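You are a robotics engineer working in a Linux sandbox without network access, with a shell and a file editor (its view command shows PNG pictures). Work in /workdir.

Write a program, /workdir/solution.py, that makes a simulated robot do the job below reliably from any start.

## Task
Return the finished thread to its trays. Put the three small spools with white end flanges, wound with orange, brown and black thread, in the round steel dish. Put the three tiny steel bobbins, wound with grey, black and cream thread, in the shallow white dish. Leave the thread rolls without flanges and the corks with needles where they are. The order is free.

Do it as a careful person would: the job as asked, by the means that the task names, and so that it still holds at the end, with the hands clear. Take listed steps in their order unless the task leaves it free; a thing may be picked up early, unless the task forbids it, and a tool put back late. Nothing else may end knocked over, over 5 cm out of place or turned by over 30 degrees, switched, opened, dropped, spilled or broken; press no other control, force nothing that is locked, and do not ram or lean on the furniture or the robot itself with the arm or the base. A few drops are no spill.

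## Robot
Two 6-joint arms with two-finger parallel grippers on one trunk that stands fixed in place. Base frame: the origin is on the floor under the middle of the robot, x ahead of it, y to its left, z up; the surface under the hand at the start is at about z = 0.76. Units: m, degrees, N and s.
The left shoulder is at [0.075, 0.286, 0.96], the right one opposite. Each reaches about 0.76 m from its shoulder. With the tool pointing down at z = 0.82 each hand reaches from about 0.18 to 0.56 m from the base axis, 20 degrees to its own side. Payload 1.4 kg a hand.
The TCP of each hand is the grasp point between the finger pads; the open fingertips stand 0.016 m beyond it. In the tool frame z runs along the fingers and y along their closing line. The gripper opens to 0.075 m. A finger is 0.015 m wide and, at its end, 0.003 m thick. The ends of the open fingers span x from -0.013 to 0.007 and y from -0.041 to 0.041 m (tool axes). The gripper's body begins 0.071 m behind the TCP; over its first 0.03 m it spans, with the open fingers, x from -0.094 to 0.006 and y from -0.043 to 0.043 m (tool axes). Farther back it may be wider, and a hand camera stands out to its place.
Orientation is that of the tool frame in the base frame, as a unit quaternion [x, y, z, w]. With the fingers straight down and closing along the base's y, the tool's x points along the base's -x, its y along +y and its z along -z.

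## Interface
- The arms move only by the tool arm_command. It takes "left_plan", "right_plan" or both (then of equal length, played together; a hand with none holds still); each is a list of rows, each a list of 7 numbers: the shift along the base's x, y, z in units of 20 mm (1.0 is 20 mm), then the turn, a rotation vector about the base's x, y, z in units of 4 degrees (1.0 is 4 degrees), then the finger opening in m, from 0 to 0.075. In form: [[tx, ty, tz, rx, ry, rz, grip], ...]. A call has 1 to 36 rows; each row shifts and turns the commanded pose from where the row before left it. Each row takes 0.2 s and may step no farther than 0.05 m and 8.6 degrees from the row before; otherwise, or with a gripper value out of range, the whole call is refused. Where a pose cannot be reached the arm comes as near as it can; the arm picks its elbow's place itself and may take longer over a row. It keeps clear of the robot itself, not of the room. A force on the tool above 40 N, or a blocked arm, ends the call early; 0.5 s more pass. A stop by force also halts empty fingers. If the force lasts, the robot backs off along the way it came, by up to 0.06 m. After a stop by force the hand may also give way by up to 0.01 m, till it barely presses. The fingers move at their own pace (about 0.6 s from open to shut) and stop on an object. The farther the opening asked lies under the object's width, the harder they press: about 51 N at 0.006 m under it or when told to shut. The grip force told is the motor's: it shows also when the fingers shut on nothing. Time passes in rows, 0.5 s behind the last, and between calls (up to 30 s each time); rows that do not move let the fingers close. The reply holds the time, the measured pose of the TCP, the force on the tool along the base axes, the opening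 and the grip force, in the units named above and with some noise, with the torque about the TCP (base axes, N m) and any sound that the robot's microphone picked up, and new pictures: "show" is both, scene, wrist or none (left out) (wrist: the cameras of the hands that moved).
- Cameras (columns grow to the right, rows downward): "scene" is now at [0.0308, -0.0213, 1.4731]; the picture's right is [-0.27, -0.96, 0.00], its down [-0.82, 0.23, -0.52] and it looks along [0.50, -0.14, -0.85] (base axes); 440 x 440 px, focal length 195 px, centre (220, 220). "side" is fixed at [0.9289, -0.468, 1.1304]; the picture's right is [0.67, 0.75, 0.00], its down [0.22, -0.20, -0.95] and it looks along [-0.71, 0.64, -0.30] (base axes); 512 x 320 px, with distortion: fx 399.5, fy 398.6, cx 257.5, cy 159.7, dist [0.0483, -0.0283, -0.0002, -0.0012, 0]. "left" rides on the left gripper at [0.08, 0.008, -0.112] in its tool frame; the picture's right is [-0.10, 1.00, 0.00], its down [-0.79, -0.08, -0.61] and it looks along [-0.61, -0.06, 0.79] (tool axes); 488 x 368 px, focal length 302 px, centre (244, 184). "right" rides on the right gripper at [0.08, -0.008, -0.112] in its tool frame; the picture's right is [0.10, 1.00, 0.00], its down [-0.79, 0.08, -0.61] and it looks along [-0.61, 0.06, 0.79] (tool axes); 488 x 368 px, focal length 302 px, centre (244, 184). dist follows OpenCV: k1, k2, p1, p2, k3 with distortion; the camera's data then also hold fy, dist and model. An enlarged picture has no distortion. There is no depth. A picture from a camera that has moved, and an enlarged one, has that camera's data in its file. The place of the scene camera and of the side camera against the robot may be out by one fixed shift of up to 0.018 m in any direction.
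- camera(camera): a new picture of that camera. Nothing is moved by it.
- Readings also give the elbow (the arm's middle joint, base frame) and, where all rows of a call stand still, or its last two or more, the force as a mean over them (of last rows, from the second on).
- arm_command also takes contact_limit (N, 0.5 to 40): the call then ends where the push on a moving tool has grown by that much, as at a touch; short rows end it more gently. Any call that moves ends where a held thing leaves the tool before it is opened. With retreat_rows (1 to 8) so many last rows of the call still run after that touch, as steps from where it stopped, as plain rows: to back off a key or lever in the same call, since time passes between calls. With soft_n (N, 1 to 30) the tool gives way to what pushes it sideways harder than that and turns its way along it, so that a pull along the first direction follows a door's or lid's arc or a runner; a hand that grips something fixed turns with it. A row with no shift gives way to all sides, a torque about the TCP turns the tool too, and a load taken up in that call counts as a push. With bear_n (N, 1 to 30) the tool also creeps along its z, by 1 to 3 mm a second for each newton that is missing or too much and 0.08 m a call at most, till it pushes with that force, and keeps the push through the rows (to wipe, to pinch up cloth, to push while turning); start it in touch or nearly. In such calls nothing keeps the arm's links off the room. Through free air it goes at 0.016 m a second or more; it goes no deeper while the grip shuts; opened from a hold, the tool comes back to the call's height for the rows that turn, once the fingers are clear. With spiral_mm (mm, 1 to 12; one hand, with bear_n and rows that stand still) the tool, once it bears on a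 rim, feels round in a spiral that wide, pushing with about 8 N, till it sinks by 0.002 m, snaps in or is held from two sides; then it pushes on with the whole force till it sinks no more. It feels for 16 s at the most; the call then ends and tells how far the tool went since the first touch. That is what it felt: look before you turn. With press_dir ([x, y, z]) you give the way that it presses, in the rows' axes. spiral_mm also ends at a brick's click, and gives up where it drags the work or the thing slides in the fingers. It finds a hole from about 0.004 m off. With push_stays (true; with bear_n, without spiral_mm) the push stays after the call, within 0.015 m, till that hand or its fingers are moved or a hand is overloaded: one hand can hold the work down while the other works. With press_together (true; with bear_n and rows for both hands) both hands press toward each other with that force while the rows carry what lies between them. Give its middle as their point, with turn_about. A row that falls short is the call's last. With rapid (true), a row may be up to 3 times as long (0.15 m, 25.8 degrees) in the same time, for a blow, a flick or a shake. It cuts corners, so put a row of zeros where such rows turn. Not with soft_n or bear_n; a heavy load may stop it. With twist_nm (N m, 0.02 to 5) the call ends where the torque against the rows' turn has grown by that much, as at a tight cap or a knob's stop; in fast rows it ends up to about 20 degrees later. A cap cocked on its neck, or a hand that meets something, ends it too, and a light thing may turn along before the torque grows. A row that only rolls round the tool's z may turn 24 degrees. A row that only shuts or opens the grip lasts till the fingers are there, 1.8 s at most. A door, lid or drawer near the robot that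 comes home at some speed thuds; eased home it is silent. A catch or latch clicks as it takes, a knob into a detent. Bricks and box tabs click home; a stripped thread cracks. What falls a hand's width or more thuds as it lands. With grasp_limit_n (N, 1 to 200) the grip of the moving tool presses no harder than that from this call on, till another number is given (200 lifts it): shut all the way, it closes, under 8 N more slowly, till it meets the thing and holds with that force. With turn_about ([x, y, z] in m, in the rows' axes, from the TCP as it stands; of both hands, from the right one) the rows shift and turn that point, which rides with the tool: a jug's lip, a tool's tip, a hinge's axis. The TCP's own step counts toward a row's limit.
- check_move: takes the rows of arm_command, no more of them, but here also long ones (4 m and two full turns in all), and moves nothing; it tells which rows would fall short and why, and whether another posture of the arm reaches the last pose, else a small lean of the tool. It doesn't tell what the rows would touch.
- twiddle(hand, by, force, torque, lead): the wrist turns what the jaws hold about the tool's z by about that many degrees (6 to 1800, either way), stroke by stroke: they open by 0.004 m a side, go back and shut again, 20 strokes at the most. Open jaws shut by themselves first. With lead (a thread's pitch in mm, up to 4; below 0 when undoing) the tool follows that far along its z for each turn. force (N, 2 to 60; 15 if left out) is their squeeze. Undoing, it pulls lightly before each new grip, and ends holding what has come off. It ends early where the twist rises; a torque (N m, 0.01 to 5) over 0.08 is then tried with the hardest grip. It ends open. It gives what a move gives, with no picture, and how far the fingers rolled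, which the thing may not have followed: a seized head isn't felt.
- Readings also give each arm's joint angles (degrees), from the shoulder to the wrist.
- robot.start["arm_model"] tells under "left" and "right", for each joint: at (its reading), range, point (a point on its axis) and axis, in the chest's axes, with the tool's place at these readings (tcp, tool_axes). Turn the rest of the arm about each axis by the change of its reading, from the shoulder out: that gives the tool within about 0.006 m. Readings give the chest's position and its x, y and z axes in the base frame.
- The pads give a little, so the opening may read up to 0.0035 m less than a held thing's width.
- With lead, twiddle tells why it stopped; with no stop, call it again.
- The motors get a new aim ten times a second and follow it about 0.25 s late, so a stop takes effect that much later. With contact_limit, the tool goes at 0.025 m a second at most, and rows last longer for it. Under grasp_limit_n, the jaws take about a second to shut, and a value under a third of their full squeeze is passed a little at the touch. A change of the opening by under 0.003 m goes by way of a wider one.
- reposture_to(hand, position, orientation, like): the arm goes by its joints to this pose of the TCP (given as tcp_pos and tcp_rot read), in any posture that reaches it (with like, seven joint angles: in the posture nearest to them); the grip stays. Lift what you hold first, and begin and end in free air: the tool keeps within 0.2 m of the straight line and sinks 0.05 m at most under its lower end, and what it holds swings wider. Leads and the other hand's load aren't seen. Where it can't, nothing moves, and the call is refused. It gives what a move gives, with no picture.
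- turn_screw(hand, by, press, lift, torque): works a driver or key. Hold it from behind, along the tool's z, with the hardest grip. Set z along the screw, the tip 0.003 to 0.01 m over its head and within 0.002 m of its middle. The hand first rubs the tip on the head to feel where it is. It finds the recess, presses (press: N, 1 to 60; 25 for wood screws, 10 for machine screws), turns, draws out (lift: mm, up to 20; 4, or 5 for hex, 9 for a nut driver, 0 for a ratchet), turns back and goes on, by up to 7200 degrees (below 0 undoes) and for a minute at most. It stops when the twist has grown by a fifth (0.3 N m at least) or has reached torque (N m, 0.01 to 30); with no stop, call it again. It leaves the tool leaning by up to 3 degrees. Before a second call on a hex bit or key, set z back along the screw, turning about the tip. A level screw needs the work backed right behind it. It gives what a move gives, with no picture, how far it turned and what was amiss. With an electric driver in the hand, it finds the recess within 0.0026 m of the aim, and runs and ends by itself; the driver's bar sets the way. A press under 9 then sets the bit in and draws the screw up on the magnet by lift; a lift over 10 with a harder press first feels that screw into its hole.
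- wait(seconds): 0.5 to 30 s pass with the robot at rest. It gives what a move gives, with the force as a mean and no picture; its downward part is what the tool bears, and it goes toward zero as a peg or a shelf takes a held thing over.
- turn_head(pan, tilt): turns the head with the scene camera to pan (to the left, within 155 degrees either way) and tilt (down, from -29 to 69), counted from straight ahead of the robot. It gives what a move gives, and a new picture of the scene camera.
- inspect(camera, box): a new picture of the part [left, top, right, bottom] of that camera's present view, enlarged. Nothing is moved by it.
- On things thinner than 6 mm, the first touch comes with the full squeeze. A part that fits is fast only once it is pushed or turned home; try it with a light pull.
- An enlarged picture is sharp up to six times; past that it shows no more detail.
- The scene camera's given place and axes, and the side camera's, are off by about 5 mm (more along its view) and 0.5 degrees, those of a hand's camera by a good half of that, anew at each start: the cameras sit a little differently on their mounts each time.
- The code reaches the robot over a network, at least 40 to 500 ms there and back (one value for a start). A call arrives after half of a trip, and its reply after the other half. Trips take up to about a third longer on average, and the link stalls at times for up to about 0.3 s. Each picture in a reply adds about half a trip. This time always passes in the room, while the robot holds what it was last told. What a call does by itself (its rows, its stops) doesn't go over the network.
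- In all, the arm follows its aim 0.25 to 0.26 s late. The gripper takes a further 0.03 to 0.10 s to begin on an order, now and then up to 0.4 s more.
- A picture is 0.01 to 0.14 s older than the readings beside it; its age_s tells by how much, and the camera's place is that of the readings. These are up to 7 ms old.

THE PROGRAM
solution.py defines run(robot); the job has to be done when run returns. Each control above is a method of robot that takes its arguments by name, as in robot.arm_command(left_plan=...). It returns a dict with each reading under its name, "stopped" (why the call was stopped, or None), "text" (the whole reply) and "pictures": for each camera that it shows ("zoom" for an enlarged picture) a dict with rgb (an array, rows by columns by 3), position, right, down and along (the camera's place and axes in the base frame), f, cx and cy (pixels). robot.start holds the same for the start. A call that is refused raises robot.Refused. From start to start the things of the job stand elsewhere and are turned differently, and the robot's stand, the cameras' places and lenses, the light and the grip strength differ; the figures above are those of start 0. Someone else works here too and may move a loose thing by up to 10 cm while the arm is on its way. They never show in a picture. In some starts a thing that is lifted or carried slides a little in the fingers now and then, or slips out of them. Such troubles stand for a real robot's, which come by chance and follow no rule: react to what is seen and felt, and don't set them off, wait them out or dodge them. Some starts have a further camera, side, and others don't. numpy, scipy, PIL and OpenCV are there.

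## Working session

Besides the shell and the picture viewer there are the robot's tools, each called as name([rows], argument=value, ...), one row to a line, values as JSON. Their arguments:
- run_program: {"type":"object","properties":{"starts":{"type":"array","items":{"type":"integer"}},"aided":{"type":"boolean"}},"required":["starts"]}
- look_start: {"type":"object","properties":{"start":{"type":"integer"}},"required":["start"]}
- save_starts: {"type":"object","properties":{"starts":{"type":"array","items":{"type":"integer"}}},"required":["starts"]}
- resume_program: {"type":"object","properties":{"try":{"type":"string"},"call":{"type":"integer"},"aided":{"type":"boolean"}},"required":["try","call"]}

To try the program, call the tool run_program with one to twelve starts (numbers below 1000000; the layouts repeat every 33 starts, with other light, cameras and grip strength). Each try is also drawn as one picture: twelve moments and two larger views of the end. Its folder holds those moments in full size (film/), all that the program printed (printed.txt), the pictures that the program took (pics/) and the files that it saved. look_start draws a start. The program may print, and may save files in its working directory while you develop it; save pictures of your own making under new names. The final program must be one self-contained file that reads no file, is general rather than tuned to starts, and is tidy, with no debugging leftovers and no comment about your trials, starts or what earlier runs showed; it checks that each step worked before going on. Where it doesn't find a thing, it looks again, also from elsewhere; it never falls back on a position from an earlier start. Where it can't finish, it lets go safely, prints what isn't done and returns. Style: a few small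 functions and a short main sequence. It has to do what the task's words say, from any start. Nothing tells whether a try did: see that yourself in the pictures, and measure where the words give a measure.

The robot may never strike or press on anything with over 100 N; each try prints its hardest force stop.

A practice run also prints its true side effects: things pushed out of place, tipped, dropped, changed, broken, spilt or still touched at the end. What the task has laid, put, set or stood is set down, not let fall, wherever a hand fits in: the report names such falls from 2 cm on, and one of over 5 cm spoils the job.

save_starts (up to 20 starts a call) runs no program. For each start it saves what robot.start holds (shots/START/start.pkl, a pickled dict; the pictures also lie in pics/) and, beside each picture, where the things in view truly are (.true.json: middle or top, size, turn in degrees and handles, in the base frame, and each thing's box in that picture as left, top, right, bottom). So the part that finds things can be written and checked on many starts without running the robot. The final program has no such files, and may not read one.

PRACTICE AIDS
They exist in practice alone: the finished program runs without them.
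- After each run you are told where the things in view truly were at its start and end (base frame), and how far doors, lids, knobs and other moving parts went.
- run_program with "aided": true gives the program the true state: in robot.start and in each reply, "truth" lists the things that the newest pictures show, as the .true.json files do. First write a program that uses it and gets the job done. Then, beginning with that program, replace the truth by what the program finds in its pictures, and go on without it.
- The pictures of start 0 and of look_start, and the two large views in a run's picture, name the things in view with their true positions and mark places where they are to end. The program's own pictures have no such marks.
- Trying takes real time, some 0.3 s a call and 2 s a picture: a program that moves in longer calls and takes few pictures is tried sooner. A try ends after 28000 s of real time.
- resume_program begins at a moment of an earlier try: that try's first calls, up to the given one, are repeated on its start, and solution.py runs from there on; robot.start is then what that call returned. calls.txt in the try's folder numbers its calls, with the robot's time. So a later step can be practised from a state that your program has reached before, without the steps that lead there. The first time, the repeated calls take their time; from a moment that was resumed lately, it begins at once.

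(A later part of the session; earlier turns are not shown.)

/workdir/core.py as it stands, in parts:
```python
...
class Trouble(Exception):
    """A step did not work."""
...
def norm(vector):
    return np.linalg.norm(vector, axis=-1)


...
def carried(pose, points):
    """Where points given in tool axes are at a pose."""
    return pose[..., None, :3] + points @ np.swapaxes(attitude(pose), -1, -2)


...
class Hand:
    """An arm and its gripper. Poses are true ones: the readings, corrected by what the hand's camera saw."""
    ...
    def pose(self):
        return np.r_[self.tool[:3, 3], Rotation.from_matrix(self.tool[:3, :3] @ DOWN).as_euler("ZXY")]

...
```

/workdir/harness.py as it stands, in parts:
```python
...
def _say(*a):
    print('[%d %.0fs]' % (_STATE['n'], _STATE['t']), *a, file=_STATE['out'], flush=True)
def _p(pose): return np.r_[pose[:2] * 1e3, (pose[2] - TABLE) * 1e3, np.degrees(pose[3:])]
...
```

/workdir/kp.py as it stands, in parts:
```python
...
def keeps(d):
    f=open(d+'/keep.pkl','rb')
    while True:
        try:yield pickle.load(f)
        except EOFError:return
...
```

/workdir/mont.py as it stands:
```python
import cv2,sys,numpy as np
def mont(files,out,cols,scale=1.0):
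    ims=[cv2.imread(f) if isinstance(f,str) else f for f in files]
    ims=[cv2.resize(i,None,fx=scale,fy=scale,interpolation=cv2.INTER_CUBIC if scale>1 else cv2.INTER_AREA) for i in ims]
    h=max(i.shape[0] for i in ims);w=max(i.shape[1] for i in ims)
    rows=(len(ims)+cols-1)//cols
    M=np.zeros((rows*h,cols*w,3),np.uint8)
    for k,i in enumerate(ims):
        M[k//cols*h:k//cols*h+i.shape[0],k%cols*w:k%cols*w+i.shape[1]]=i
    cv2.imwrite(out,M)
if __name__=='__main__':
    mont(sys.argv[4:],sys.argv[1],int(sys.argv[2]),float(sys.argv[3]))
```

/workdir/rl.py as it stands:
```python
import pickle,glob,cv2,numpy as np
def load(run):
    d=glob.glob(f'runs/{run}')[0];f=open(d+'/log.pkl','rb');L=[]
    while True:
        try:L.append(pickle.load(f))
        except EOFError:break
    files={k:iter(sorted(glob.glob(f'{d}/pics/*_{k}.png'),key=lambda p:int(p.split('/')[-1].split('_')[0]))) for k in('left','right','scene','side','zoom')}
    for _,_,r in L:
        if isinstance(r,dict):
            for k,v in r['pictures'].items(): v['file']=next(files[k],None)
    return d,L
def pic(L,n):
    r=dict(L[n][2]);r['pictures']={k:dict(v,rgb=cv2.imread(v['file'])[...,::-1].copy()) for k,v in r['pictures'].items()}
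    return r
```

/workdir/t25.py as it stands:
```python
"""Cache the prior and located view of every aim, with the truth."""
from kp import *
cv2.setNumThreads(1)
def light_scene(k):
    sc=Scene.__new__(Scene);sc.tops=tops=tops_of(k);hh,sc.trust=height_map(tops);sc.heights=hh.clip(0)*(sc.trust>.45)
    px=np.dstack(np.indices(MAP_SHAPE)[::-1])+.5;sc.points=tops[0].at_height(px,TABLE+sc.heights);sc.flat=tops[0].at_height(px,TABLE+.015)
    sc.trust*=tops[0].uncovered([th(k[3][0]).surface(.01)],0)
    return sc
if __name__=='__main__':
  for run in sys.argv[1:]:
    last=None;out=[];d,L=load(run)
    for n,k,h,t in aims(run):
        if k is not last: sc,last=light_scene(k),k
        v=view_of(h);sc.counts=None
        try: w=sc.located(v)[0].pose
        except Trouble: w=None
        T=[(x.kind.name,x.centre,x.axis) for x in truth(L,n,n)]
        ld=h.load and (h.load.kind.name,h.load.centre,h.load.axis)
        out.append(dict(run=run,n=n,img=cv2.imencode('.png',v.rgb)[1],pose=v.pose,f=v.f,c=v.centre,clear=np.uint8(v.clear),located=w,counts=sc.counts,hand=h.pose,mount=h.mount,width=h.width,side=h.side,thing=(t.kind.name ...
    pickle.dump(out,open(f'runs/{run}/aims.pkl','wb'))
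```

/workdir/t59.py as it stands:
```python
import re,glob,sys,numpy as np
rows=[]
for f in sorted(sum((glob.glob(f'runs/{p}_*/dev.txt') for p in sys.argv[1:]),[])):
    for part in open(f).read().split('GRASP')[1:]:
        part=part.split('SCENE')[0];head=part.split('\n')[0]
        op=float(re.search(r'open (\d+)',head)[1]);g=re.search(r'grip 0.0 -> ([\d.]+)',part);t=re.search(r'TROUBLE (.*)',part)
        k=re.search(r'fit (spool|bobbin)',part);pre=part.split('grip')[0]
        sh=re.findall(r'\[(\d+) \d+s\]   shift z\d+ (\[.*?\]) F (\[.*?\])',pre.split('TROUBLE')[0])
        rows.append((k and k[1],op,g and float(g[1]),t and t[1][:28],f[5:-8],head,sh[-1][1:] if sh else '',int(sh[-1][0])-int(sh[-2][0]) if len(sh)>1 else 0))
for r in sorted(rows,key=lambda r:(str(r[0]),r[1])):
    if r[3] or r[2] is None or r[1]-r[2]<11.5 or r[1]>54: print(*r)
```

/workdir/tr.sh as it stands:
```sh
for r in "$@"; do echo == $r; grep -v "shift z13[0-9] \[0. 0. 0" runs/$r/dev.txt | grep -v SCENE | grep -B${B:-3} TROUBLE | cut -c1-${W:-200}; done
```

```bash
cd /workdir; B=6 bash tr.sh $(ls runs | grep ^021); cat t63.py; python t59.py 021 | tail -70
```

```text
== 021_start114064
== 021_start150728
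== 021_start187396
== 021_start249788
[152 391s]   shift z22 [0.8 1.2 1.1] F [-2.6, -2.5, -0.5]
[152 391s]   shift z22 [0.8 1.2 1.1] F [-2.6, -2.5, -0.5]
[153 394s]   grip 0.0 -> 11.1 [ 493.6 -100.6   23.3  105.1   -1.4    1.1]
[153 394s] RELEASE white dish [563.3 103.7  34.7 -69.8  33.8   3.2] cost 1.9
[154 398s]   shift z80 [-2.9 -1.4 -5.2] F [-0.8, -0.6, -0.5]
[155 404s] NOTE None ["right hand out of reach, approached as far as the arm can: row 24 (row 24: the arm can't take that pose from this posture; short by 0.01 m and 3.0 degrees)"]
[156 406s] TROUBLE the right arm does not get there
== 021_start40749
== 021_start693746
== 021_start77390
== 021_start816786
== 021_start836053
== 021_start981622
"""Cork before (top) and at the end (bottom)."""
from t25 import *
ims=[]
for run in sys.argv[1:]:
    d,L=load(run);S=[k for k in keeps(d) if k[0]=='scene'];S=[k for k in S if np.allclose(k[2][0][1],S[0][2][0][1],atol=.003)]
    c=np.r_[S[0][3][0][1][:2],0]+[-.08,-.18,.78];g=c+np.dstack([*(-(np.indices((250,190))-np.array([125,95])[:,None,None])*.0007),np.zeros((250,190))])
    P=[sample(t.rgb,t.project(g))[...,::-1].copy() for t in (tops_of(S[0])[0],tops_of(S[-1])[0])]
    gr=[l for l in open(d+'/dev.txt') if 'GRASP' in l][0].split(']')[1].split()[-3:]
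    cv2.putText(P[0],run[9:],(4,14),0,.5,(0,0,255),1);cv2.putText(P[1],' '.join(gr),(4,14),0,.5,(0,0,255),1);ims.append(np.vstack(P))
cv2.imwrite('v/a.png',np.vstack([np.hstack(ims[:10]),np.hstack(ims[10:20])]) if len(ims)==20 else np.hstack(ims))
bobbin 26.0 11.1 the right arm does not get t 021_start249788  right [ 491.3 -102.1   22.   105.3    0.1    1.5] open 26 cost 3.9 ('[0.8 1.2 1.1]', '[-2.6, -2.5, -0.5]') 0
spool 56.0 34.0 None 021_start187396  left [533.5   4.3  24.5  -9.7  -6.3 -25.8] open 56 cost 4.3 ('[ 0.5 -0.2 -0.1]', '[4.5, -3.1, -0.1]') 1
spool 60.0 33.7 None 021_start77390  left [531.2   3.6  21.9 -13.9  -1.4 -28.4] open 60 cost 9.8 ('[-0.6 -0.3 -1.1]', '[-4.3, 2.2, -0.1]') 1
spool 61.0 33.6 None 021_start249788  left [520.7   7.6  21.2 -15.4  -0.2 -29.4] open 61 cost 7.5 ('[ 0.3 -0.4 -2.8]', '[-4.5, 3.1, 1.1]') 1
spool 62.0 33.4 None 021_start40749  left [525.7  10.4  21.2 -17.4  -0.2 -28.5] open 62 cost 6.5 ('[ 1.4 -0.1 -0.8]', '[1.2, -1.5, -1.0]') 1
spool 64.0 33.1 None 021_start114064  left [520.3   2.3  23.7 -17.5   4.4 -29.6] open 64 cost 8.8 ('[0.2 1.  0.2]', '[-7.3, 5.0, 0.4]') 1
spool 64.0 50.8 None 021_start150728  right [327.9  -4.4  21.9  83.3   0.2  -1.6] open 64 cost 4.3 ('[-0.   0.7 -0.7]', '[1.4, 1.7, -1.2]') 0
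spool 64.0 50.6 None 021_start249788  right [380.8  -3.5  22.   84.3   0.2   0.7] open 64 cost 4.7 ('[1.3 0.6 3.6]', '[1.3, 1.2, 0.8]') 1
spool 64.0 50.7 None 021_start40749  left [386.2   6.2  21.3 -96.9  -0.1 -18.4] open 64 cost 5.0 ('[-0.2  1.2 -0.7]', '[0.4, -0.7, 0.3]') 0
spool 64.0 50.6 None 021_start836053  left [388.4  -1.7  21.4 -97.4  -0.2 -20.4] open 64 cost 5.2 ('[-1.2  0.6 -0.5]', '[-0.9, 0.7, -0.2]') 0
spool 65.0 50.8 None 021_start693746  left [331.8  41.6  21.4 -98.   -0.3 -16.7] open 65 cost 4.8 ('[ 0.3 -0.5  0.4]', '[1.3, -1.6, 1.1]') 0
spool 65.0 51.0 None 021_start981622  right [337.5 -46.6  21.9  83.6  -1.   -1.4] open 65 cost 4.3 ('[1.8 1.4 1.3]', '[-0.5, -0.3, -0.1]') 1
spool 66.0 51.0 None 021_start187396  left [392.7  -0.   21.7 -96.   -0.8 -15.1] open 66 cost 4.7 ('[-1.   0.5 -1.6]', '[-3.5, 3.4, 0.6]') 0
spool 66.0 50.9 None 021_start816786  left [284.6  56.6  21.6 -97.3  -0.1  -9.1] open 66 cost 4.5 ('[-0.7  0.7 -0.9]', '[-1.4, -0.1, -0.5]') 0
spool 67.0 51.0 None 021_start77390  left [388.3   0.7  22.4 -98.   -2.3  -8.2] open 67 cost 5.3 ('[-0.5 -1.6  1.2]', '[-0.7, 1.0, -0.3]') 1
spool 68.0 51.3 None 021_start114064  right [379.6  -6.8  21.9  77.2   1.6  -3.2] open 68 cost 6.0 ('[-2.  -2.5 -4.6]', '[3.0, 3.5, -0.3]') 1
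```

```bash
cd /workdir && python t63.py $(ls runs | grep ^021); sed -n '/^\[150 /,/^\[185 /p' runs/021_start249788/dev.txt | cut -c1-220; cat t49.py; python t49.py 021_start249788 153 160
```

```text
[150 383s]   look 0.54 off [ 2.1 -4.9 -5.3] skew [-0.6  3.7  0.9] at [ 490.6 -101.3   43.1  104.9   -1.     1.3]
[150 383s]   fit bobbin [ 0.3  1.8 -0.1] 0.82 0.42
[150 383s]   shift z44 [-1.1 -1.  -0.6] F [2.6, 2.2, -0.5]
[151 388s]   shift z33 [-0.4 -0.1  0.8] F [6.1, 5.2, -0.9]
[152 391s]   shift z22 [0.8 1.2 1.1] F [-2.6, -2.5, -0.5]
[152 391s]   shift z22 [0.8 1.2 1.1] F [-2.6, -2.5, -0.5]
[153 394s]   grip 0.0 -> 11.1 [ 493.6 -100.6   23.3  105.1   -1.4    1.1]
[153 394s] RELEASE white dish [563.3 103.7  34.7 -69.8  33.8   3.2] cost 1.9
[154 398s]   shift z80 [-2.9 -1.4 -5.2] F [-0.8, -0.6, -0.5]
[155 404s] NOTE None ["right hand out of reach, approached as far as the arm can: row 24 (row 24: the arm can't take that pose from this posture; short by 0.01 m and 3.0 degrees)"]
[156 406s] TROUBLE the right arm does not get there
[174 418s] SCENE (40, 58) st[451.5 133.   21. ]U 0.63 | wh[587.6 114.4  12. ]U 0.74 | sp[461.2 164.2  31. ]106/0 16.31 | sp[480.4 111.1  31. ]77/0 13.00 | sp[423.9 106.3  31. ]134/0 12.00 | bo[ 526.6 -102.1   10.4]3/0 13
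[174 418s] RELEASE white dish [563.7 105.5  34.7 -70.9  33.4   7.8] cost 1.9
[174 418s]   shift z142 [0. 0. 0.] F [-0.2, -0.2, 0.4]
[177 443s]   fit white dish [5.  1.2 6.3] 0.83 0.85
[179 448s]   fit white dish [-3.6 -0.5  3.9] 0.84 0.94
[180 451s]   shift z60 [-1.  -1.6 -8. ] F [-2.3, -1.5, -1.0]
[181 454s]   shift z35 [ 1.8  0.6 11.3] F [-8.3, -5.8, 1.2]
[182 457s]   shift z35 [-1.7  0.  -4.4] F [0.7, 1.3, -1.4]
[183 458s]   grip 20.1 -> 20.2 [563.8 105.8  30.5 -69.9  34.8   6.4]
[184 462s]   shift z79 [-0.2 -1.7 -7.4] F [1.1, 1.6, -1.4]
[185 464s]   grip 0.0 -> 0.0 [539.8  94.7  71.9 -69.9  34.2   6.2]
from kp import *
d,L=load(sys.argv[1])
for n in range(int(sys.argv[2]),int(sys.argv[3])+1):
    name,kw,r=L[n]
    if name!='arm_command': continue
    side='left' if 'left_plan' in kw else 'right';P=np.array(kw[side+'_plan'])
    print(n,side,len(P),'cmd',P[:,:3].sum(0)*20,P[:,3:6].sum(0)*4,'pos',np.array(r[side+'_tcp_pos'])*1e3,'eul',Rotation.from_matrix(Rotation.from_quat(r[side+'_tcp_rot']).as_matrix()@DOWN).as_euler('ZXY',degrees=True),'F',r[side+'_force'],'J',r[side+'_joint angles'])
    for t in r.get('truth',[]):
        if t['name'] in('bobbin','button dish') and len(sys.argv)>4: print('    ',t['name'],t['centre'],t['yaw'],t['tilt'])
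153 right 3 cmd [0. 0. 0.] [0. 0. 0.] pos [491.8 -93.9 788.5] eul [104.2  -5.2   1.5] F [1.8, 1.2, 0.4] J [31.6, 54.0, 0.0, 70.2, 51.2, 93.0, -72.7]
154 right 16 cmd [-0.  -0.  56.4] [-0.  0.  0.] pos [488.9 -95.3 839.7] eul [104.4  -4.4   1.8] F [-0.8, -0.6, -0.5] J [31.6, 50.2, 0.0, 65.2, 60.8, 93.0, -72.7]
155 right 36 cmd [ 70.3 206.3  -0.3] [  20.6    8.6 -174.3] pos [509.2  34.3 852.9] eul [-24.2  20.3   3. ] F [-2.2, -1.8, 0.5] J [28.8, 73.7, 0.0, 20.1, 71.4, 75.5, 54.4]
156 right 4 cmd [ 2.3 -0.6  5.5] [ 0.5 -0.7 -0.3] pos [507.8  34.1 842.1] eul [-24.8  19.7   3.7] F [8.8, 4.9, -2.9] J [28.9, 73.9, 0.0, 22.1, 70.0, 75.5, 54.7]
157 right 26 cmd [-179.9 -399.2   53.2] [-18.5  -2.9  23.9] pos [ 332.2 -361.7  907.4] eul [ 0.9  3.5 -4. ] F [-0.2, -0.2, 0.4] J [-13.2, 10.1, 0.0, 109.8, 57.0, 85.6, -13.9]
```

View /workdir/v/a.png

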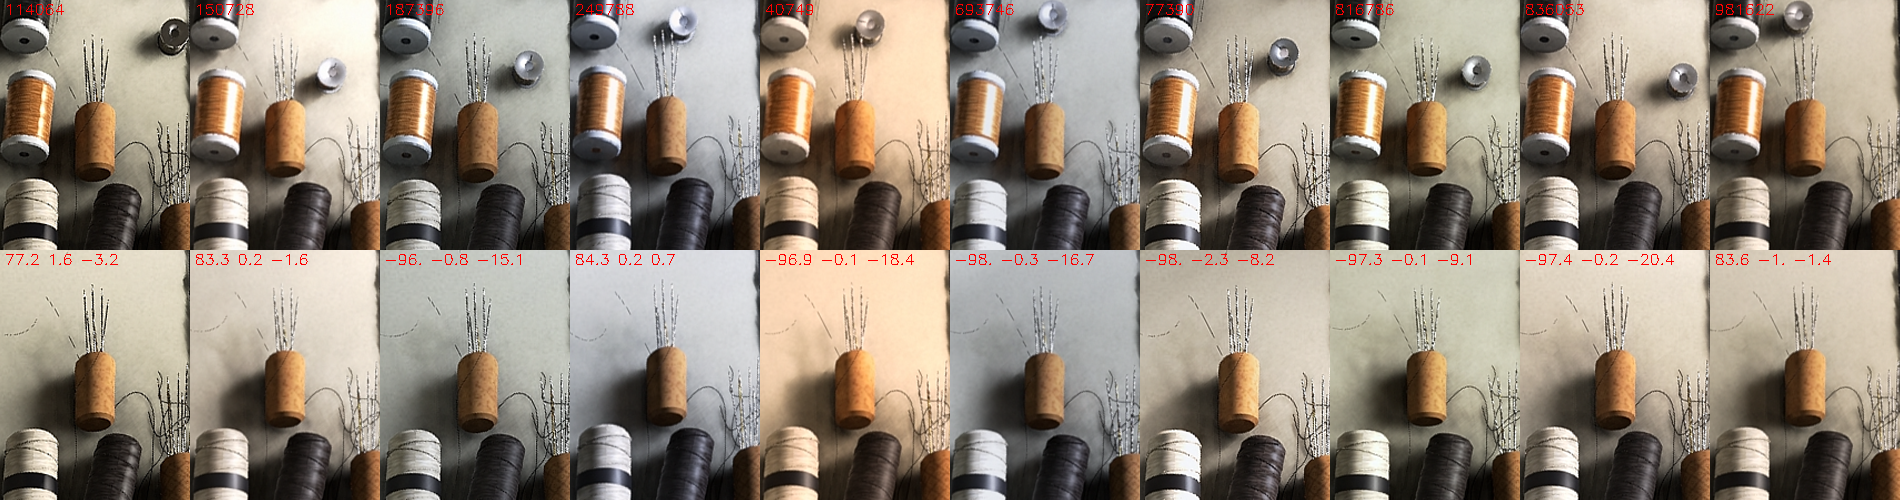

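```bash
cd /workdir && grep -H "Looking again" runs/*/printed.txt | sed 's/runs\///; s/\/printed.txt:Looking again//' | sort | uniq -c | awk '{$1=$1};1' | tail -70; ls runs | cut -c1-3 | uniq -c | tr '\n' ' '
```

```text
1 011_start11: the fingers are empty
10 011_start11: the white dish is not where it was
1 011_start13: the right arm does not get there
16 011_start13: the white dish is not where it was
17 011_start27: the white dish is not where it was
1 011_start9: the steel dish is not where it was
1 011_start9: the white dish is not where it was
1 017_start11: the right arm does not get there
1 017_start16: the right arm does not get there
1 017_start16: the spool is not where it was
1 017_start22: the spool is not where it was
1 017_start27: the fingers do not get down to the bobbin
1 017_start27: the spool is not where it was
1 017_start31: the bobbin is not where it was
2 017_start31: the right arm does not get there
8 017_start3: the spool is not where it was
1 018_start25: the right arm does not get there
1 019_start3115: the fingers do not get down to the spool
2 019_start3115: the spool is not where it was
1 019_start5340: the bobbin is not where it was
1 020_start265222: the fingers do not get down to the spool
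1 020_start549334: the fingers do not get down to the spool
1 020_start611033: the fingers are empty
2 020_start611033: the fingers did not close on the spool
1 021_start249788: the right arm does not get there
      1 003       1 004       8 005       1 006       3 007       1 008       2 009       4 010      12 011       1 012       1 013       1 014       1 015       1 016      10 017      10 018      10 019      10 020      10 021 
```

```bash
cd /workdir && for r in runs/021_*; do echo $r; grep -c SCENE $r/dev.txt; done; grep SCENE runs/021_start150728/dev.txt | cut -c1-400; grep SCENE runs/021_start836053/dev.txt | cut -c1-400
```

```text
runs/021_start114064
7
runs/021_start150728
10
runs/021_start187396
7
runs/021_start249788
9
runs/021_start40749
7
runs/021_start693746
7
runs/021_start77390
7
runs/021_start816786
7
runs/021_start836053
8
runs/021_start981622
7
[20 16s] SCENE (40, 58) st[400.1 131.3  21. ]U 0.67 | wh[536.3 110.9  12. ]U 0.80 | sp[406.7  -1.6  17. ]173/0 22.27 | sp[328.1  -2.3  17. ]173/0 13.72 | sp[471.9   3.9  17. ]176/0 13.08 | bo[ 472.6 -105.    10.4]3/0 12.99 | bo[ 436.8 -102.8   10.4]12/0 10.52 | bo[361.7 -83.2   5.5]U 6.82
[60 120s] SCENE (40, 58) st[400.  131.4  21.1]U 0.67 | wh[536.3 111.   12. ]U 0.80 | sp[406.6  -1.5  17. ]173/0 22.04 | sp[472.    3.9  17. ]176/0 13.31 | sp[381.5  99.1  31. ]146/0 11.33 | bo[ 472.5 -105.    10.4]3/0 12.92 | bo[ 436.6 -102.7   10.4]13/0 10.42
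[100 218s] SCENE (40, 58) st[400.  131.4  21. ]U 0.66 | wh[536.4 110.9  12. ]U 0.79 | sp[425.7 128.2  31. ]42/0 19.07 | sp[472.    3.9  17. ]176/0 11.41 | sp[381.5  99.3  31. ]145/0 11.14 | bo[ 472.6 -105.    10.4]2/0 13.73 | bo[ 436.7 -102.7   10.4]13/0 11.08
[144 326s] SCENE (40, 58) st[400.2 131.7  21. ]U 0.70 | wh[536.3 110.9  12. ]U 0.80 | sp[426.1 128.5  31. ]42/0 19.43 | sp[380.1 163.5  31. ]51/0 14.20 | sp[381.6  99.4  31. ]145/0 11.86 | bo[ 472.5 -105.    10.4]2/0 12.14 | bo[ 436.7 -102.8   10.4]13/0 10.25
[185 430s] SCENE (40, 58) st[400.2 131.7  21. ]U 0.67 | wh[536.2 110.9  12. ]U 0.78 | sp[425.9 128.4  31. ]42/0 19.70 | sp[380.9 164.6  31. ]52/0 14.99 | sp[381.7  99.3  31. ]146/0 11.28 | bo[525.2 100.8  18.9]15/0 18.28 | bo[ 472.4 -105.    10.4]2/0 12.85 | bo[535.1 103.4  18.9]15/0 7.09
[226 534s] SCENE (40, 58) st[400.2 131.6  21. ]U 0.67 | wh[536.2 110.9  12. ]U 0.74 | sp[426.  128.5  31. ]42/0 21.48 | sp[380.  163.4  31. ]51/0 15.07 | sp[381.5  99.2  31. ]145/0 11.75 | bo[525.1 100.5  18.9]16/0 16.92 | bo[526.2 133.3  18.9]12/0 16.09
[244 553s] SCENE (-40, 58) st[400.1 131.9  21. ]U 0.69 | wh[536.1 110.8  12. ]U 0.74 | sp[425.8 128.3  31. ]42/0 23.60 | sp[380.5 164.6  31. ]52/0 18.33 | sp[381.3  99.6  31. ]146/0 11.29 | bo[526.3 133.3  18.9]12/0 18.00 | bo[525.  100.2  18.9]14/0 17.53 | bo[535.5 103.   18.9]13/0 7.85
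[262 574s] SCENE (55, 66) st[399.8 132.1  21. ]U 0.69 | wh[536.  111.2  12. ]U 0.72 | sp[425.4 128.6  31. ]42/0 21.09 | sp[379.5 163.8  31. ]51/0 17.30 | sp[381.1  99.2  31. ]145/0 12.75 | bo[526.  133.8  18.9]12/0 20.52 | bo[524.9 100.9  18.9]16/0 16.98
[280 596s] SCENE (-55, 66) st[399.8 132.2  21. ]U 0.68 | wh[536.  111.2  12. ]U 0.74 | sp[425.4 128.6  31. ]42/0 22.39 | sp[379.5 163.7  31. ]51/0 16.73 | sp[381.   99.3  31. ]145/0 10.09 | bo[526.1 133.7  18.9]13/0 22.74 | bo[524.9 100.8  18.9]16/0 18.40 | bo[361.4 -82.9   5.5]U 8.65
[319 693s] SCENE (40, 58) st[400.1 131.7  21. ]U 0.69 | wh[536.1 110.8  12. ]U 0.72 | sp[426.  128.3  31. ]42/0 20.98 | sp[380.  163.5  31. ]51/0 14.37 | sp[381.6  99.2  31. ]145/0 11.53 | bo[559.7 110.9  14. ]U 15.49 | bo[525.  100.7  18.9]16/0 14.78 | bo[526.5 133.3  18.9]12/0 14.65
[20 16s] SCENE (40, 58) st[460.1 128.3  21. ]U 0.64 | wh[596.2 108.2  12. ]U 0.76 | sp[466.5  -4.5  17. ]173/0 16.59 | sp[387.9  -5.3  17. ]173/0 15.02 | sp[531.6   0.7  17. ]175/0 12.23 | bo[ 419.  -101.2    5.5]U 12.79 | bo[ 496.7 -105.7   10.4]15/0 12.37 | bo[ 532.6 -108.1   10.4]2/0 11.70
[61 129s] SCENE (40, 58) st[460.1 128.3  21. ]U 0.62 | wh[596.2 108.2  12. ]U 0.77 | sp[466.5  -4.5  17. ]174/0 16.80 | sp[531.6   0.7  17. ]175/0 12.09 | sp[445.7 116.5  31. ]126/0 9.48 | bo[ 418.9 -101.1    5.5]U 13.76 | bo[ 496.7 -105.7   10.4]15/0 12.86 | bo[ 532.5 -108.    10.4]2/0 11.79
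[102 230s] SCENE (40, 58) st[460.2 128.3  21.1]U 0.61 | wh[596.2 108.2  12. ]U 0.76 | sp[487.1 148.4  31. ]31/0 29.47 | sp[532.3   1.1  17. ]177/0 16.82 | sp[445.5 116.5  31. ]125/0 9.94 | bo[ 419.  -101.2    5.5]U 14.48 | bo[ 496.8 -105.8   10.4]15/0 13.39 | bo[ 532.6 -108.    10.4]2/0 11.91
[146 341s] SCENE (40, 58) st[460.1 128.6  21. ]U 0.64 | wh[596.2 108.3  12. ]U 0.78 | sp[487.2 148.3  31. ]31/0 28.70 | sp[447.8 170.   38.8]U 23.10 | sp[446.6 117.1  31. ]126/0 9.32 | bo[ 496.8 -105.8   10.4]15/0 14.02 | bo[ 419.  -101.2    5.5]U 13.92 | bo[ 532.6 -107.9   10.4]3/0 11.58
[186 437s] SCENE (40, 58) st[460.1 128.4  21. ]U 0.64 | wh[596.2 108.2  12. ]U 0.75 | sp[487.1 148.4  31. ]31/0 28.39 | sp[447.8 170.1  38.8]U 21.82 | sp[446.2 116.9  31. ]127/0 8.98 | bo[575.9 111.6  14. ]U 18.74 | bo[ 496.8 -105.7   10.4]15/0 12.48 | bo[ 532.5 -108.    10.4]3/0 12.19
[229 542s] SCENE (40, 58) st[460.1 128.4  21.1]U 0.64 | wh[596.2 108.2  12. ]U 0.74 | sp[487.3 148.4  31. ]31/0 28.92 | sp[447.7 170.1  38.8]U 21.65 | sp[446.3 116.9  31. ]127/0 9.76 | bo[ 532.6 -107.9   10.4]3/0 13.05 | bo[575.6 111.1  14. ]U 12.74 | bo[592.8  88.8  18.9]26/0 10.46
[274 653s] SCENE (40, 58) st[460.2 128.5  21. ]U 0.66 | wh[596.1 108.1  12. ]U 0.69 | sp[487.5 148.3  31. ]30/0 31.09 | sp[447.9 170.   38.8]U 21.16 | sp[446.3 116.9  31. ]127/0 9.70 | bo[600.7 124.7  14. ]U 14.77 | bo[569.9 108.   14. ]U 13.48
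[292 672s] SCENE (-40, 58) st[460.7 128.5  21. ]U 0.63 | wh[596.7 108.1  12. ]U 0.70 | sp[488.  148.3  31. ]31/0 27.42 | sp[448.4 170.   38.8]U 20.97 | sp[446.9 116.8  31. ]127/0 7.99 | bo[601.4 124.6  14. ]U 16.25 | bo[570.6 108.2  14. ]U 15.64 | bo[592.6  89.1  18.9]34/0 7.20
```

```bash
cd /workdir && cat kp.py | head -30; cat > t70.py <<'E'
"""Things that changed place between surveys without being carried."""
from kp import *
import glob,os
for d in sorted(glob.glob('runs/0*')):
    if not os.path.exists(d+'/keep.pkl'): continue
    try: S=[k for k in keeps(d) if k[0]=='scene']
    except Exception as e: continue
    out=[]
    for a,b in zip(S,S[1:]):
        A,B=a[3],b[3]
        for i in (0,1):
            if np.linalg.norm(A[i][1]-B[i][1])>.008: out.append((b[1],B[i][0],np.round((B[i][1]-A[i][1])*1e3)))
        for t in B[2:]:
            if t[3]>8.5 and min(np.linalg.norm((t[1]-B[i][1])[:2])-r for i,r in ((0,.07),(1,.05)))>0:
                prev=[u for s in S if s[1]<b[1] for u in s[3][2:] if u[0]==t[0]]
                if prev and min(np.linalg.norm(u[1]-t[1]) for u in prev)>.008: out.append((b[1],t[0],np.round(t[1]*1e3),round(t[3],1)))
    if out: print(d,out)
E
python t70.py
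```

```text
from rl import *
from core import *
import core,sys,time
from mont import mont
np.set_printoptions(precision=1,suppress=True,linewidth=200)
KN={k.name:k for k in (SPOOL,BOBBIN,STEEL_DISH,WHITE_DISH,BARE_TABLE)}
TK={'thread spool':SPOOL,'bobbin':BOBBIN,'bobbin dish':STEEL_DISH,'button dish':WHITE_DISH}
def th(t): return t and Thing(KN[t[0]],*t[1:])
def keeps(d):
    f=open(d+'/keep.pkl','rb')
    while True:
        try:yield pickle.load(f)
        except EOFError:return
def tops_of(k): return [View(cv2.imdecode(t[0],1),*t[1:]) for t in k[2]]
def aims(run):
    d,L=load(run)
    for k in keeps(d):
        if k[0]=='scene': sc=k;continue
        _,n,side,mount,off,skew,ld,thing=k
        if n>=len(L) or side not in L[n][2]['pictures']: continue
        h=Hand.__new__(Hand);h.side,h.reading,h.mount,h.offset,h.skew,h.load=side,pic(L,n),mount,off,Rotation.from_rotvec(skew),th(ld)
        h.command=lambda *a,**k:None;h.shoulder=np.array([.06,.3 if side=='left' else -.3,.96])
        yield n,sc,h,th(thing)
def view_of(h):
    view=replace(View.of(h.reading['pictures'][h.side]),pose=h.mount)
    view.clear=view.uncovered([*gripper_parts(h.width)[:3],*h.held()],7)
    return view.moved(h.tool)
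def draw(v,things,cols=((0,0,255),(0,255,0)),text='',sc=1):
    im=cv2.resize(v.rgb[...,::-1],None,fx=sc,fy=sc,interpolation=cv2.INTER_CUBIC)
    if v.clear is not None: cv2.drawContours(im,[c*sc for c in cv2.findContours(np.uint8(v.clear),cv2.RETR_LIST,cv2.CHAIN_APPROX_SIMPLE)[0]],-1,(255,100,0),1)
runs/011_start13 [(572, 'white dish', array([ 30., -20.,   0.])), (572, 'bobbin', array([621., 213., 770.]), np.float64(14.0))]
runs/011_start2 [(220, 'bobbin', array([ 471., -181.,  766.]), np.float64(8.5)), (258, 'white dish', array([-1.,  8.,  0.])), (258, 'bobbin', array([539., 193., 770.]), np.float64(14.3))]
runs/011_start3 [(60, 'bobbin', array([315., -34., 766.]), np.float64(9.9))]
runs/017_start21 [(233, 'bobbin', array([ 390., -149.,  766.]), np.float64(23.8))]
runs/018_start25 [(281, 'white dish', array([-16.,  -9.,   0.]))]
runs/018_start28 [(282, 'steel dish', array([ 9.,  0., -0.])), (282, 'white dish', array([11.,  3., -0.]))]
runs/019_start7518 [(243, 'bobbin', array([460., -61., 766.]), np.float64(14.6))]
runs/020_start265222 [(49, 'spool', array([337.,  68., 777.]), np.float64(17.3)), (269, 'bobbin', array([400., -25., 766.]), np.float64(14.9))]
runs/020_start549334 [(49, 'spool', array([378.,  41., 777.]), np.float64(19.3)), (254, 'bobbin', array([527., -37., 770.]), np.float64(14.1))]
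runs/020_start611033 [(51, 'spool', array([389.,  69., 777.]), np.float64(21.6))]
```

```bash
cd /workdir && for r in 019_start7518 020_start265222 020_start549334 018_start28 017_start21; do echo $r; grep -E "SCENE|GRASP|TROUBLE" runs/$r/dev.txt | sed 's/  */ /g; s/ | sp[^|]*//g' | cut -c1-260; done
```

```text
019_start7518
[20 17s] SCENE (40, 58) st[466.7 132.7 21. ]U 0.48 | wh[603.9 113.1 12. ]U 0.68| sp[538.5 4. 17. ]176/0 11.99| bo[ 503.5 -103.5 10.4]15/0 14.54 | bo[ 539.4 -105.6 10.4]1/0 10.61
[20 17s] GRASP right [393.3 -4.8 21.9 83.9 0.2 -2.4] open 57 cost 4.0
[62 122s] SCENE (40, 58) st[466.9 132.6 21. ]U 0.46 | wh[603.8 112.9 12. ]U 0.69| sp[538.5 4. 17. ]175/0 10.95| bo[ 503.3 -103.5 10.4]16/0 14.97 | bo[ 539.4 -105.6 10.4]2/0 11.12
[62 122s] GRASP left [469.1 -1.2 22. -5.9 -1.5 -18.9] open 52 cost 0.7
[102 214s] SCENE (40, 58) st[467. 132.5 21. ]U 0.50 | wh[603.7 113. 12. ]U 0.72| sp[538.5 4. 17. ]176/0 15.81| bo[ 503.5 -103.5 10.4]15/0 15.70 | bo[ 539.4 -105.6 10.4]2/0 11.86
[102 214s] GRASP left [534.5 4.4 22.2 -3.5 -2. -27.2] open 51 cost 1.2
[144 317s] SCENE (40, 58) st[466.8 132.5 21. ]U 0.47 | wh[603.7 112.9 12. ]U 0.68| sp[490.5 126.4 31. ]87/0 11.10| bo[ 503.3 -103.5 10.4]16/0 14.15 | bo[ 539.3 -105.6 10.4]2/0 11.57
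[144 317s] GRASP right [ 502.9 -102. 22.1 -77.4 0.6 2.3] open 26 cost 2.4
[184 409s] SCENE (40, 58) st[466.9 132.6 21. ]U 0.49 | wh[602.1 109.6 12. ]U 0.65| sp[439.3 105.4 31. ]136/0 10.42| bo[579.8 103.5 14. ]U 11.93 | bo[ 539.5 -105.7 10.4]2/0 10.27
[184 409s] GRASP right [ 539.5 -104.8 22.1 -87.7 0. 5.5] open 28 cost 0.4
[225 502s] SCENE (40, 58) st[466.9 132.5 21.1]U 0.49 | wh[602.1 109.6 12. ]U 0.60| sp[490.7 126.4 31. ]87/0 11.00| bo[579.9 103.5 14. ]U 12.95 | bo[621.2 95.8 18.9]13/0 9.90
[243 521s] SCENE (-40, 58) st[462.9 131.5 21.1]U 0.59 | wh[597.7 108.5 12. ]U 0.70| sp[487.5 124.9 31. ]92/0 13.41| sp[487.6 168.7 31. ]7/0 7.87 | bo[460.1 -61.4 5.5]U 14.61 | bo[576. 102.6 14. ]U 14.33 | bo[617.4 95. 18.9]12/0 8.81
[243 521s] GRASP left [455.1 -57.3 18.8 -38.8 -0. -20.5] open 38 cost 4.2
[284 618s] SCENE (40, 58) st[466.8 132.7 21. ]U 0.47 | wh[601.7 109.3 12. ]U 0.58| sp[490.7 125.7 31. ]91/0 10.82| sp[ 307.2 -116.6 17. ]0/0 6.73 | bo[579.8 103.6 14. ]U 14.42 | bo[614.7 129.9 14. ]U 13.92 | bo[621. 95.9 18.9]10/0 8.36 | bo[634.6 20.2 10.4]90/
020_start265222
[20 16s] SCENE (40, 58) st[414. 185.9 21. ]U 0.52 | wh[551.1 165.5 12. ]U 0.69| sp[486. 57.2 17. ]176/0 12.29| bo[450.8 -50.4 10.4]15/0 12.03 | bo[486.7 -52.3 10.4]3/0 11.38
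[20 16s] GRASP left [341.5 53.5 21.5 -96.5 -0. -11.2] open 56 cost 3.5
[29 76s] TROUBLE the fingers do not get down to the spool
[49 93s] SCENE (40, 58) st[414. 185.9 21.1]U 0.50 | wh[551.1 165.6 12. ]U 0.71| sp[336.9 67.8 17. ]154/0 17.35| bo[486.7 -52.2 10.4]2/0 11.67 | bo[450.8 -50.2 10.4]15/0 9.97
[49 93s] GRASP left [418.3 51.7 22. -5.8 0.7 0.1] open 51 cost 0.4
[90 192s] SCENE (40, 58) st[414.1 185.9 21.1]U 0.53 | wh[551.1 165.5 12. ]U 0.70| sp[337. 67.6 17. ]154/0 17.59| bo[486.7 -52.3 10.4]3/0 12.10 | bo[450.7 -50.1 10.4]16/0 10.86
[90 192s] GRASP left [483.4 57.8 23.4 -3.6 -5. -10.2] open 50 cost 0.6
[131 296s] SCENE (40, 58) st[414.5 185.5 21. ]U 0.60 | wh[551.3 165.7 12. ]U 0.69| sp[337.1 67.7 17. ]154/0 16.83| bo[486.7 -52.3 10.4]2/0 11.25 | bo[450.8 -50.2 10.4]15/0 11.01
[131 296s] GRASP left [449.2 -44.6 21.3 -74. 0.1 -19.9] open 27 cost 0.8
[172 401s] SCENE (40, 58) st[414.6 185.5 21. ]U 0.60 | wh[551.1 165.6 12. ]U 0.65| sp[336.9 67.5 17. ]154/0 15.72| bo[536.2 177.8 18.9]5/0 13.44 | bo[486.8 -52.2 10.4]5/0 10.67
[172 401s] GRASP left [486.1 -45.2 21.3 -84.2 0.2 -27. ] open 28 cost 1.4
[211 501s] SCENE (40, 58) st[414.5 185.4 21. ]U 0.59 | wh[550.9 165.2 12. ]U 0.59| sp[337. 67.6 17. ]154/0 17.07| bo[536.7 179.3 18.9]8/0 14.41 | bo[559.9 181.7 18.9]103/0 13.19
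[211 501s] GRASP left [335.2 68.5 22. -25.6 0.1 -0.5] open 51 cost 0.4
[251 593s] SCENE (40, 58) st[414.7 185.5 21. ]U 0.59 | wh[550.8 165.2 12. ]U 0.59| sp[405.9 220.1 31. ]60/0 11.28| bo[536.8 179.2 18.9]7/0 14.96 | bo[560.2 181.9 18.9]103/0 12.13
[269 611s] SCENE (-40, 58) st[411.7 184.7 21. ]U 0.63 | wh[547.7 164.2 12. ]U 0.68| sp[403.8 218.5 31. ]60/0 14.68| bo[533.9 177.8 18.9]6/0 18.36 | bo[400.5 -24.6 5.5]U 14.93 | bo[557.4 180.4 18.9]103/0 11.65
[269 611s] GRASP left [398.4 -21.6 18.4 -54.3 -0. -7.1] open 38 cost 3.1
[309 709s] SCENE (40, 58) st[414.8 185.6 21. ]U 0.54 | wh[550.8 165.3 12. ]U 0.55| sp[405.9 220. 31. ]60/0 10.63| bo[536.8 179. 18.9]7/0 16.71 | bo[560. 181.9 18.9]102/0 11.79 | bo[550. 143. 14.]U 11.32
020_start549334
[20 19s] SCENE (40, 58) st[460.5 135.6 21. ]U 0.72 | wh[596.6 113.9 12. ]U 0.77| sp[387.1 1.5 17. ]173/0 14.60| bo[ 531.1 -102.2 10.4]3/0 14.12 | bo[ 495.4 -100. 10.4]14/0 13.85 | bo[ 450.1 -103.1 5.5]U 10.02
[20 19s] GRASP left [387.7 5.2 22.1 -96.9 -1.6 -22.6] open 56 cost 4.0
[29 82s] TROUBLE the fingers do not get down to the spool
[49 103s] SCENE (40, 58) st[460.5 135.6 21. ]U 0.64 | wh[596.6 113.8 12. ]U 0.78| sp[377.7 41. 17. ]162/0 19.28| bo[495.4 -99.9 10.4]14/0 14.35 | bo[ 531.1 -102.1 10.4]3/0 14.15 | bo[ 450.1 -103. 5.5]U 9.54
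[49 103s] GRASP left [375.3 41.5 22.2 -17.7 3.3 -5.2] open 49 cost 0.4
[89 213s] SCENE (40, 58) st[460.6 135.6 21. ]U 0.65 | wh[596.6 113.8 12. ]U 0.79| sp[531. 6.5 17. ]175/0 13.91| bo[ 531. -102.2 10.4]3/0 15.40 | bo[ 495.4 -100. 10.4]14/0 13.80 | bo[ 450.1 -103. 5.5]U 8.96
[89 213s] GRASP left [462.5 2.3 21.9 -6.2 -1.3 -15.9] open 51 cost 0.6
[128 315s] SCENE (40, 58) st[460.5 135.5 21. ]U 0.62 | wh[596.6 113.8 12. ]U 0.78| sp[531.4 6.7 17. ]175/0 14.59| bo[495.4 -99.9 10.4]14/0 14.53 | bo[ 531.2 -102.2 10.4]3/0 13.80 | bo[ 450.1 -103.1 5.5]U 9.84
[128 315s] GRASP left [527.3 7. 21.8 -4.1 -1.3 -28.1] open 53 cost 1.1
[170 426s] SCENE (40, 58) st[460.6 135.4 21. ]U 0.71 | wh[596.7 113.9 12. ]U 0.77| sp[486.1 159.4 31. ]111/0 16.12| bo[495.4 -99.8 10.4]14/0 14.51 | bo[ 531.2 -102.1 10.4]3/0 13.69 | bo[ 450.2 -102.9 5.5]U 8.98
[170 426s] GRASP left [445.1 -97.2 18.7 -47.6 -0. -26.8] open 37 cost 5.2
[210 534s] SCENE (40, 58) st[460.9 135.5 20.9]U 0.71 | wh[596.7 113.8 12. ]U 0.73| sp[486.1 159.5 31. ]112/0 16.05| bo[495.4 -99.8 10.4]15/0 15.04 | bo[588.7 132.3 14. ]U 14.73 | bo[ 531.1 -102.1 10.4]3/0 13.57
[210 534s] GRASP right [493.2 -93.4 21.6 -74.2 1.9 -25.5] open 18 cost 2.9
[254 649s] SCENE (40, 58) st[460.6 135.4 21. ]U 0.70 | wh[596.5 113.5 12. ]U 0.74| sp[486. 159.4 31. ]112/0 15.58| bo[ 531.3 -108.9 10.4]162/0 24.22 | bo[527.1 -37.5 10.4]146/0 14.10 | bo[586.8 130.9 14. ]U 14.08 | bo[ 540.2 -112.2 10.4]156/0 7.93
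[254 649s] GRASP right [523.2 -43.2 21.2 56.2 -0.1 -25.9] open 23 cost 1.5
[298 769s] SCENE (40, 58) st[460.7 135.5 21. ]U 0.72 | wh[596.4 113.6 12. ]U 0.73| sp[486.1 159.5 31. ]112/0 14.89| bo[ 531.2 -108.8 10.4]161/0 23.16 | bo[586.9 131.3 14. ]U 13.63 | bo[572.2 107.9 14. ]U 9.56 | bo[ 540.2 -112.2 10.4]156/0 8.31
[298 769s] GRASP right [ 529. -114.7 21.9 71.1 -1.3 -22.3] open 48 cost 2.7
[339 878s] SCENE (40, 58) st[460.6 135.4 21. ]U 0.69 | wh[595.8 111.8 12. ]U 0.67| sp[486.1 159.6 31. ]112/0 15.32| bo[570.8 106.5 14. ]U 12.40 | bo[586.5 129.8 14. ]U 12.25 | bo[591.9 87.9 14. ]U 10.28
018_start28
[20 19s] SCENE (40, 58) st[360.2 88.3 21. ]U 0.66 | wh[496.4 67.9 12. ]U 0.83| sp[432.3 -39.5 17. ]177/0 12.33| bo[ 432.5 -148.6 10.4]3/0 10.71 | bo[ 396.8 -146.5 10.4]14/0 8.72 | bo[ 327.8 -140.7 5.5]U 7.14
[20 19s] GRASP left [286.1 -44.4 26.9 -8.2 -13.5 -4.2] open 52 cost 1.6
[60 127s] SCENE (40, 58) st[360.3 88.6 21. ]U 0.69 | wh[496.3 67.9 12. ]U 0.82| sp[342.9 121.1 31. ]26/0 15.70| bo[ 432.5 -148.6 10.4]3/0 10.20 | bo[ 396.7 -146.2 10.4]15/0 8.84 | bo[ 327.6 -140.7 5.5]U 7.73
[60 127s] GRASP right [364.4 -44.7 22. -5.9 -0.3 -0.8] open 51 cost 0.4
[100 228s] SCENE (40, 58) st[360.4 88.5 21. ]U 0.74 | wh[496.3 67.9 12.1]U 0.83| sp[432. -39.5 17. ]176/0 12.79| bo[ 396.7 -146.4 10.4]15/0 9.50 | bo[ 432.5 -148.6 10.4]2/0 9.49 | bo[ 327.5 -140.8 5.5]U 7.46
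[100 228s] GRASP right [429.8 -39.4 21.9 -3.4 0.3 -2.3] open 51 cost 0.4
[141 330s] SCENE (40, 58) st[360.5 88.6 21. ]U 0.71 | wh[496.5 67.9 12. ]U 0.82| sp[394.3 83.9 31. ]129/0 15.28| bo[ 396.8 -146.5 10.4]14/0 9.96 | bo[ 432.5 -148.6 10.4]2/0 9.79 | bo[ 327.4 -140.7 5.5]U 7.39
[141 330s] GRASP right [ 327. -138.9 18.5 -77.7 0. 0.6] open 38 cost 3.1
[183 434s] SCENE (40, 58) st[360.6 88.6 21. ]U 0.72 | wh[496.3 68. 12.1]U 0.77| sp[394. 84. 31.]129/0 15.27| bo[506.6 51.1 14. ]U 14.82 | bo[ 432.4 -148.6 10.4]2/0 9.96 | bo[ 396.7 -146.4 10.4]14/0 9.94
[183 434s] GRASP right [ 395.8 -140.9 22.2 -74.7 -3.1 -18.5] open 30 cost 1.3
[225 544s] SCENE (40, 58) st[360.5 88.6 21. ]U 0.71 | wh[496.4 67.9 12. ]U 0.76| sp[394.1 83.9 31. ]129/0 14.40| bo[506.7 51.2 14. ]U 12.27 | bo[ 432.5 -148.6 10.4]3/0 11.06 | bo[486.3 22.7 18.9]70/0 7.52
[225 544s] GRASP right [ 432.4 -146.6 22. -86.5 -0.1 0.3] open 29 cost 0.5
[264 640s] SCENE (40, 58) st[360.6 88.6 21. ]U 0.69 | wh[496.4 67.9 12. ]U 0.73| sp[394. 84. 31.]129/0 14.97| bo[474.2 68.6 18.9]23/0 12.53 | bo[507.7 51. 14. ]U 10.28
[282 662s] SCENE (-40, 58) st[369.3 88.8 20.9]U 0.33 | wh[507. 70.8 12. ]U 0.82| sp[404.1 86.2 31. ]129/0 12.74| bo[483.5 70.1 18.9]21/0 11.68 | bo[518. 52.1 14. ]U 10.70 | bo[496.9 46.6 18.9]58/0 7.84
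017_start21
[22 18s] SCENE (40, 58) st[454.5 128.2 21. ]U 0.70 | wh[590.8 107.7 12. ]U 0.74| sp[381.8 -5.7 17. ]174/0 14.53| bo[ 490.7 -106.6 10.4]15/0 14.83 | bo[ 526.5 -108.7 10.4]4/0 13.01 | bo[ 422.6 -103.9 5.5]U 11.06
[22 18s] GRASP right [381.6 -7.7 22. 84.3 0. 0.1] open 64 cost 1.9
[64 110s] SCENE (40, 58) st[454.6 128.1 21. ]U 0.72 | wh[590.8 107.8 12. ]U 0.73| sp[431.6 99.8 31. ]137/0 15.25| bo[ 490.6 -106.5 10.4]15/0 13.59 | bo[ 526.4 -108.7 10.4]3/0 12.16 | bo[ 422.5 -103.7 5.5]U 10.45
[64 110s] GRASP left [457.3 -4.3 21.3 -6.1 -4.6 -14.5] open 51 cost 0.7
[106 195s] SCENE (40, 58) st[454.6 128.3 21. ]U 0.70 | wh[590.7 107.7 12. ]U 0.74| sp[526. 0.2 17. ]176/0 14.39| bo[ 490.7 -106.6 10.4]15/0 12.73 | bo[ 526.5 -108.7 10.4]4/0 12.48 | bo[ 422.6 -103.9 5.5]U 11.12
[106 195s] GRASP left [522. 0.9 21.2 -4. -5.6 -26.5] open 51 cost 1.1
[148 279s] SCENE (40, 58) st[454.5 128.3 21.1]U 0.72 | wh[590.8 107.7 12. ]U 0.72| sp[444.8 162.4 31. ]154/0 18.19| bo[ 490.7 -106.7 10.4]14/0 13.21 | bo[ 526.5 -108.7 10.4]4/0 12.28 | bo[ 422.6 -103.9 5.5]U 9.77
[148 279s] GRASP left [ 423. -102.1 19.6 66.3 -1.6 17. ] open 40 cost 4.8
[189 365s] SCENE (40, 58) st[454.7 128.3 21. ]U 0.69 | wh[590.9 107.6 12. ]U 0.71| sp[445.7 163.5 31. ]155/0 16.18| sp[406.2 181.4 31. ]152/0 6.83 | bo[591.2 127.5 14. ]U 19.75 | bo[ 490.7 -106.6 10.4]14/0 13.36 | bo[ 526.6 -108.8 10.4]3/0 12.73
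[189 365s] GRASP right [ 491.3 -108.9 17.9 105. -0.2 -2.4] open 28 cost 0.5
[233 461s] SCENE (40, 58) st[454.7 128.3 21. ]U 0.73 | wh[588.4 109.1 12. ]U 0.69| sp[445.6 163.5 31. ]156/0 17.97| sp[406.4 181.5 31. ]152/0 6.96 | bo[ 389.9 -148.6 5.5]U 23.81 | bo[572.7 131.8 18.9]38/0 12.57 | bo[601.6 93.9 14. ]U 11.91 | bo[596.2 111.1 18.
[233 461s] GRASP right [ 387.9 -149.2 18. 15.8 0. -0.2] open 38 cost 3.1
[273 541s] SCENE (40, 58) st[454.6 128.3 21. ]U 0.68 | wh[587.5 108.4 12. ]U 0.71| sp[445.6 163.5 31. ]155/0 16.61| sp[406.4 181.8 31. ]153/0 7.05 | bo[571.9 130.7 18.9]37/0 18.37 | bo[584.7 106.3 14. ]U 12.54 | bo[601.6 92.8 14. ]U 9.93
```

```bash
cd /workdir && cat > faults.py <<'E'


# ================================================================ DEV FAULTS (practice of the recovery paths)
_F = dict(rng=None, carries=0, picks=0, puts=0)
_travel, _pick, _put, _run2 = Hand.travel, pick_up, put_down, run
def _travel_f(h, room, goal):
    if h.load:
        _F['carries'] += 1
        if _F['carries'] in _F['drops']:
            part = _F['rng'].uniform(0, 0.8)
            _travel(h, room, np.r_[(h.pose + part * (goal - h.pose))[:2], goal[2], h.pose[3:]])
            _say('FAULT drop', h.load.kind.name, _p(h.pose)); print('FAULT drop', h.load.kind.name, _p(h.pose))
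            h.reading = h.robot.arm_command(**{h.side + '_plan': [[0, 0, 0, 0, 0, 0, min(0.075, h.width + 0.012)]] * 3})
    _travel(h, room, goal)
Hand.travel = _travel_f
def _away():
    a = _F['rng'].uniform(0, 6.28)
    return _F['rng'].uniform(0.02, 0.08) * np.array([np.cos(a), np.sin(a), 0])
def pick_up(hand, scene, room, grasp):
    _F['picks'] += 1
    if _F['picks'] == _F['ghost']:
        d = _away(); _say('FAULT ghost', d * 1e3); print('FAULT ghost', d * 1e3)
        grasp = replace(grasp, thing=replace(grasp.thing, centre=grasp.thing.centre + d), pose=grasp.pose + np.pad(d, (0, 3)))
    _pick(hand, scene, room, grasp)
def put_down(hand, scene, room, release):
    _F['puts'] += 1
    if _F['puts'] == _F['dish']:
        d = _away(); d[0] = -abs(d[0]); _say('FAULT dish', d * 1e3); print('FAULT dish', d * 1e3)
        release = replace(release, thing=replace(release.thing, centre=release.thing.centre + d), pose=release.pose + np.pad(d, (0, 3)))
    if _F['puts'] == _F['sticky']:
        hand.sticky = True; print('FAULT sticky'); raise Trouble('FAULT sticky')
    _put(hand, scene, room, release)
def run(robot):
    rng = _F['rng'] = np.random.default_rng(int(robot.start['pictures']['scene']['rgb'].sum()))
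    _F.update(drops=[rng.integers(1, 5), rng.integers(6, 9)], ghost=rng.integers(1, 8), dish=rng.integers(1, 8), sticky=rng.integers(5, 14))
    _run2(robot)
E
cat core.py harness.py faults.py > solution.py; python -c "import solution"
```

```text
(no output)
```

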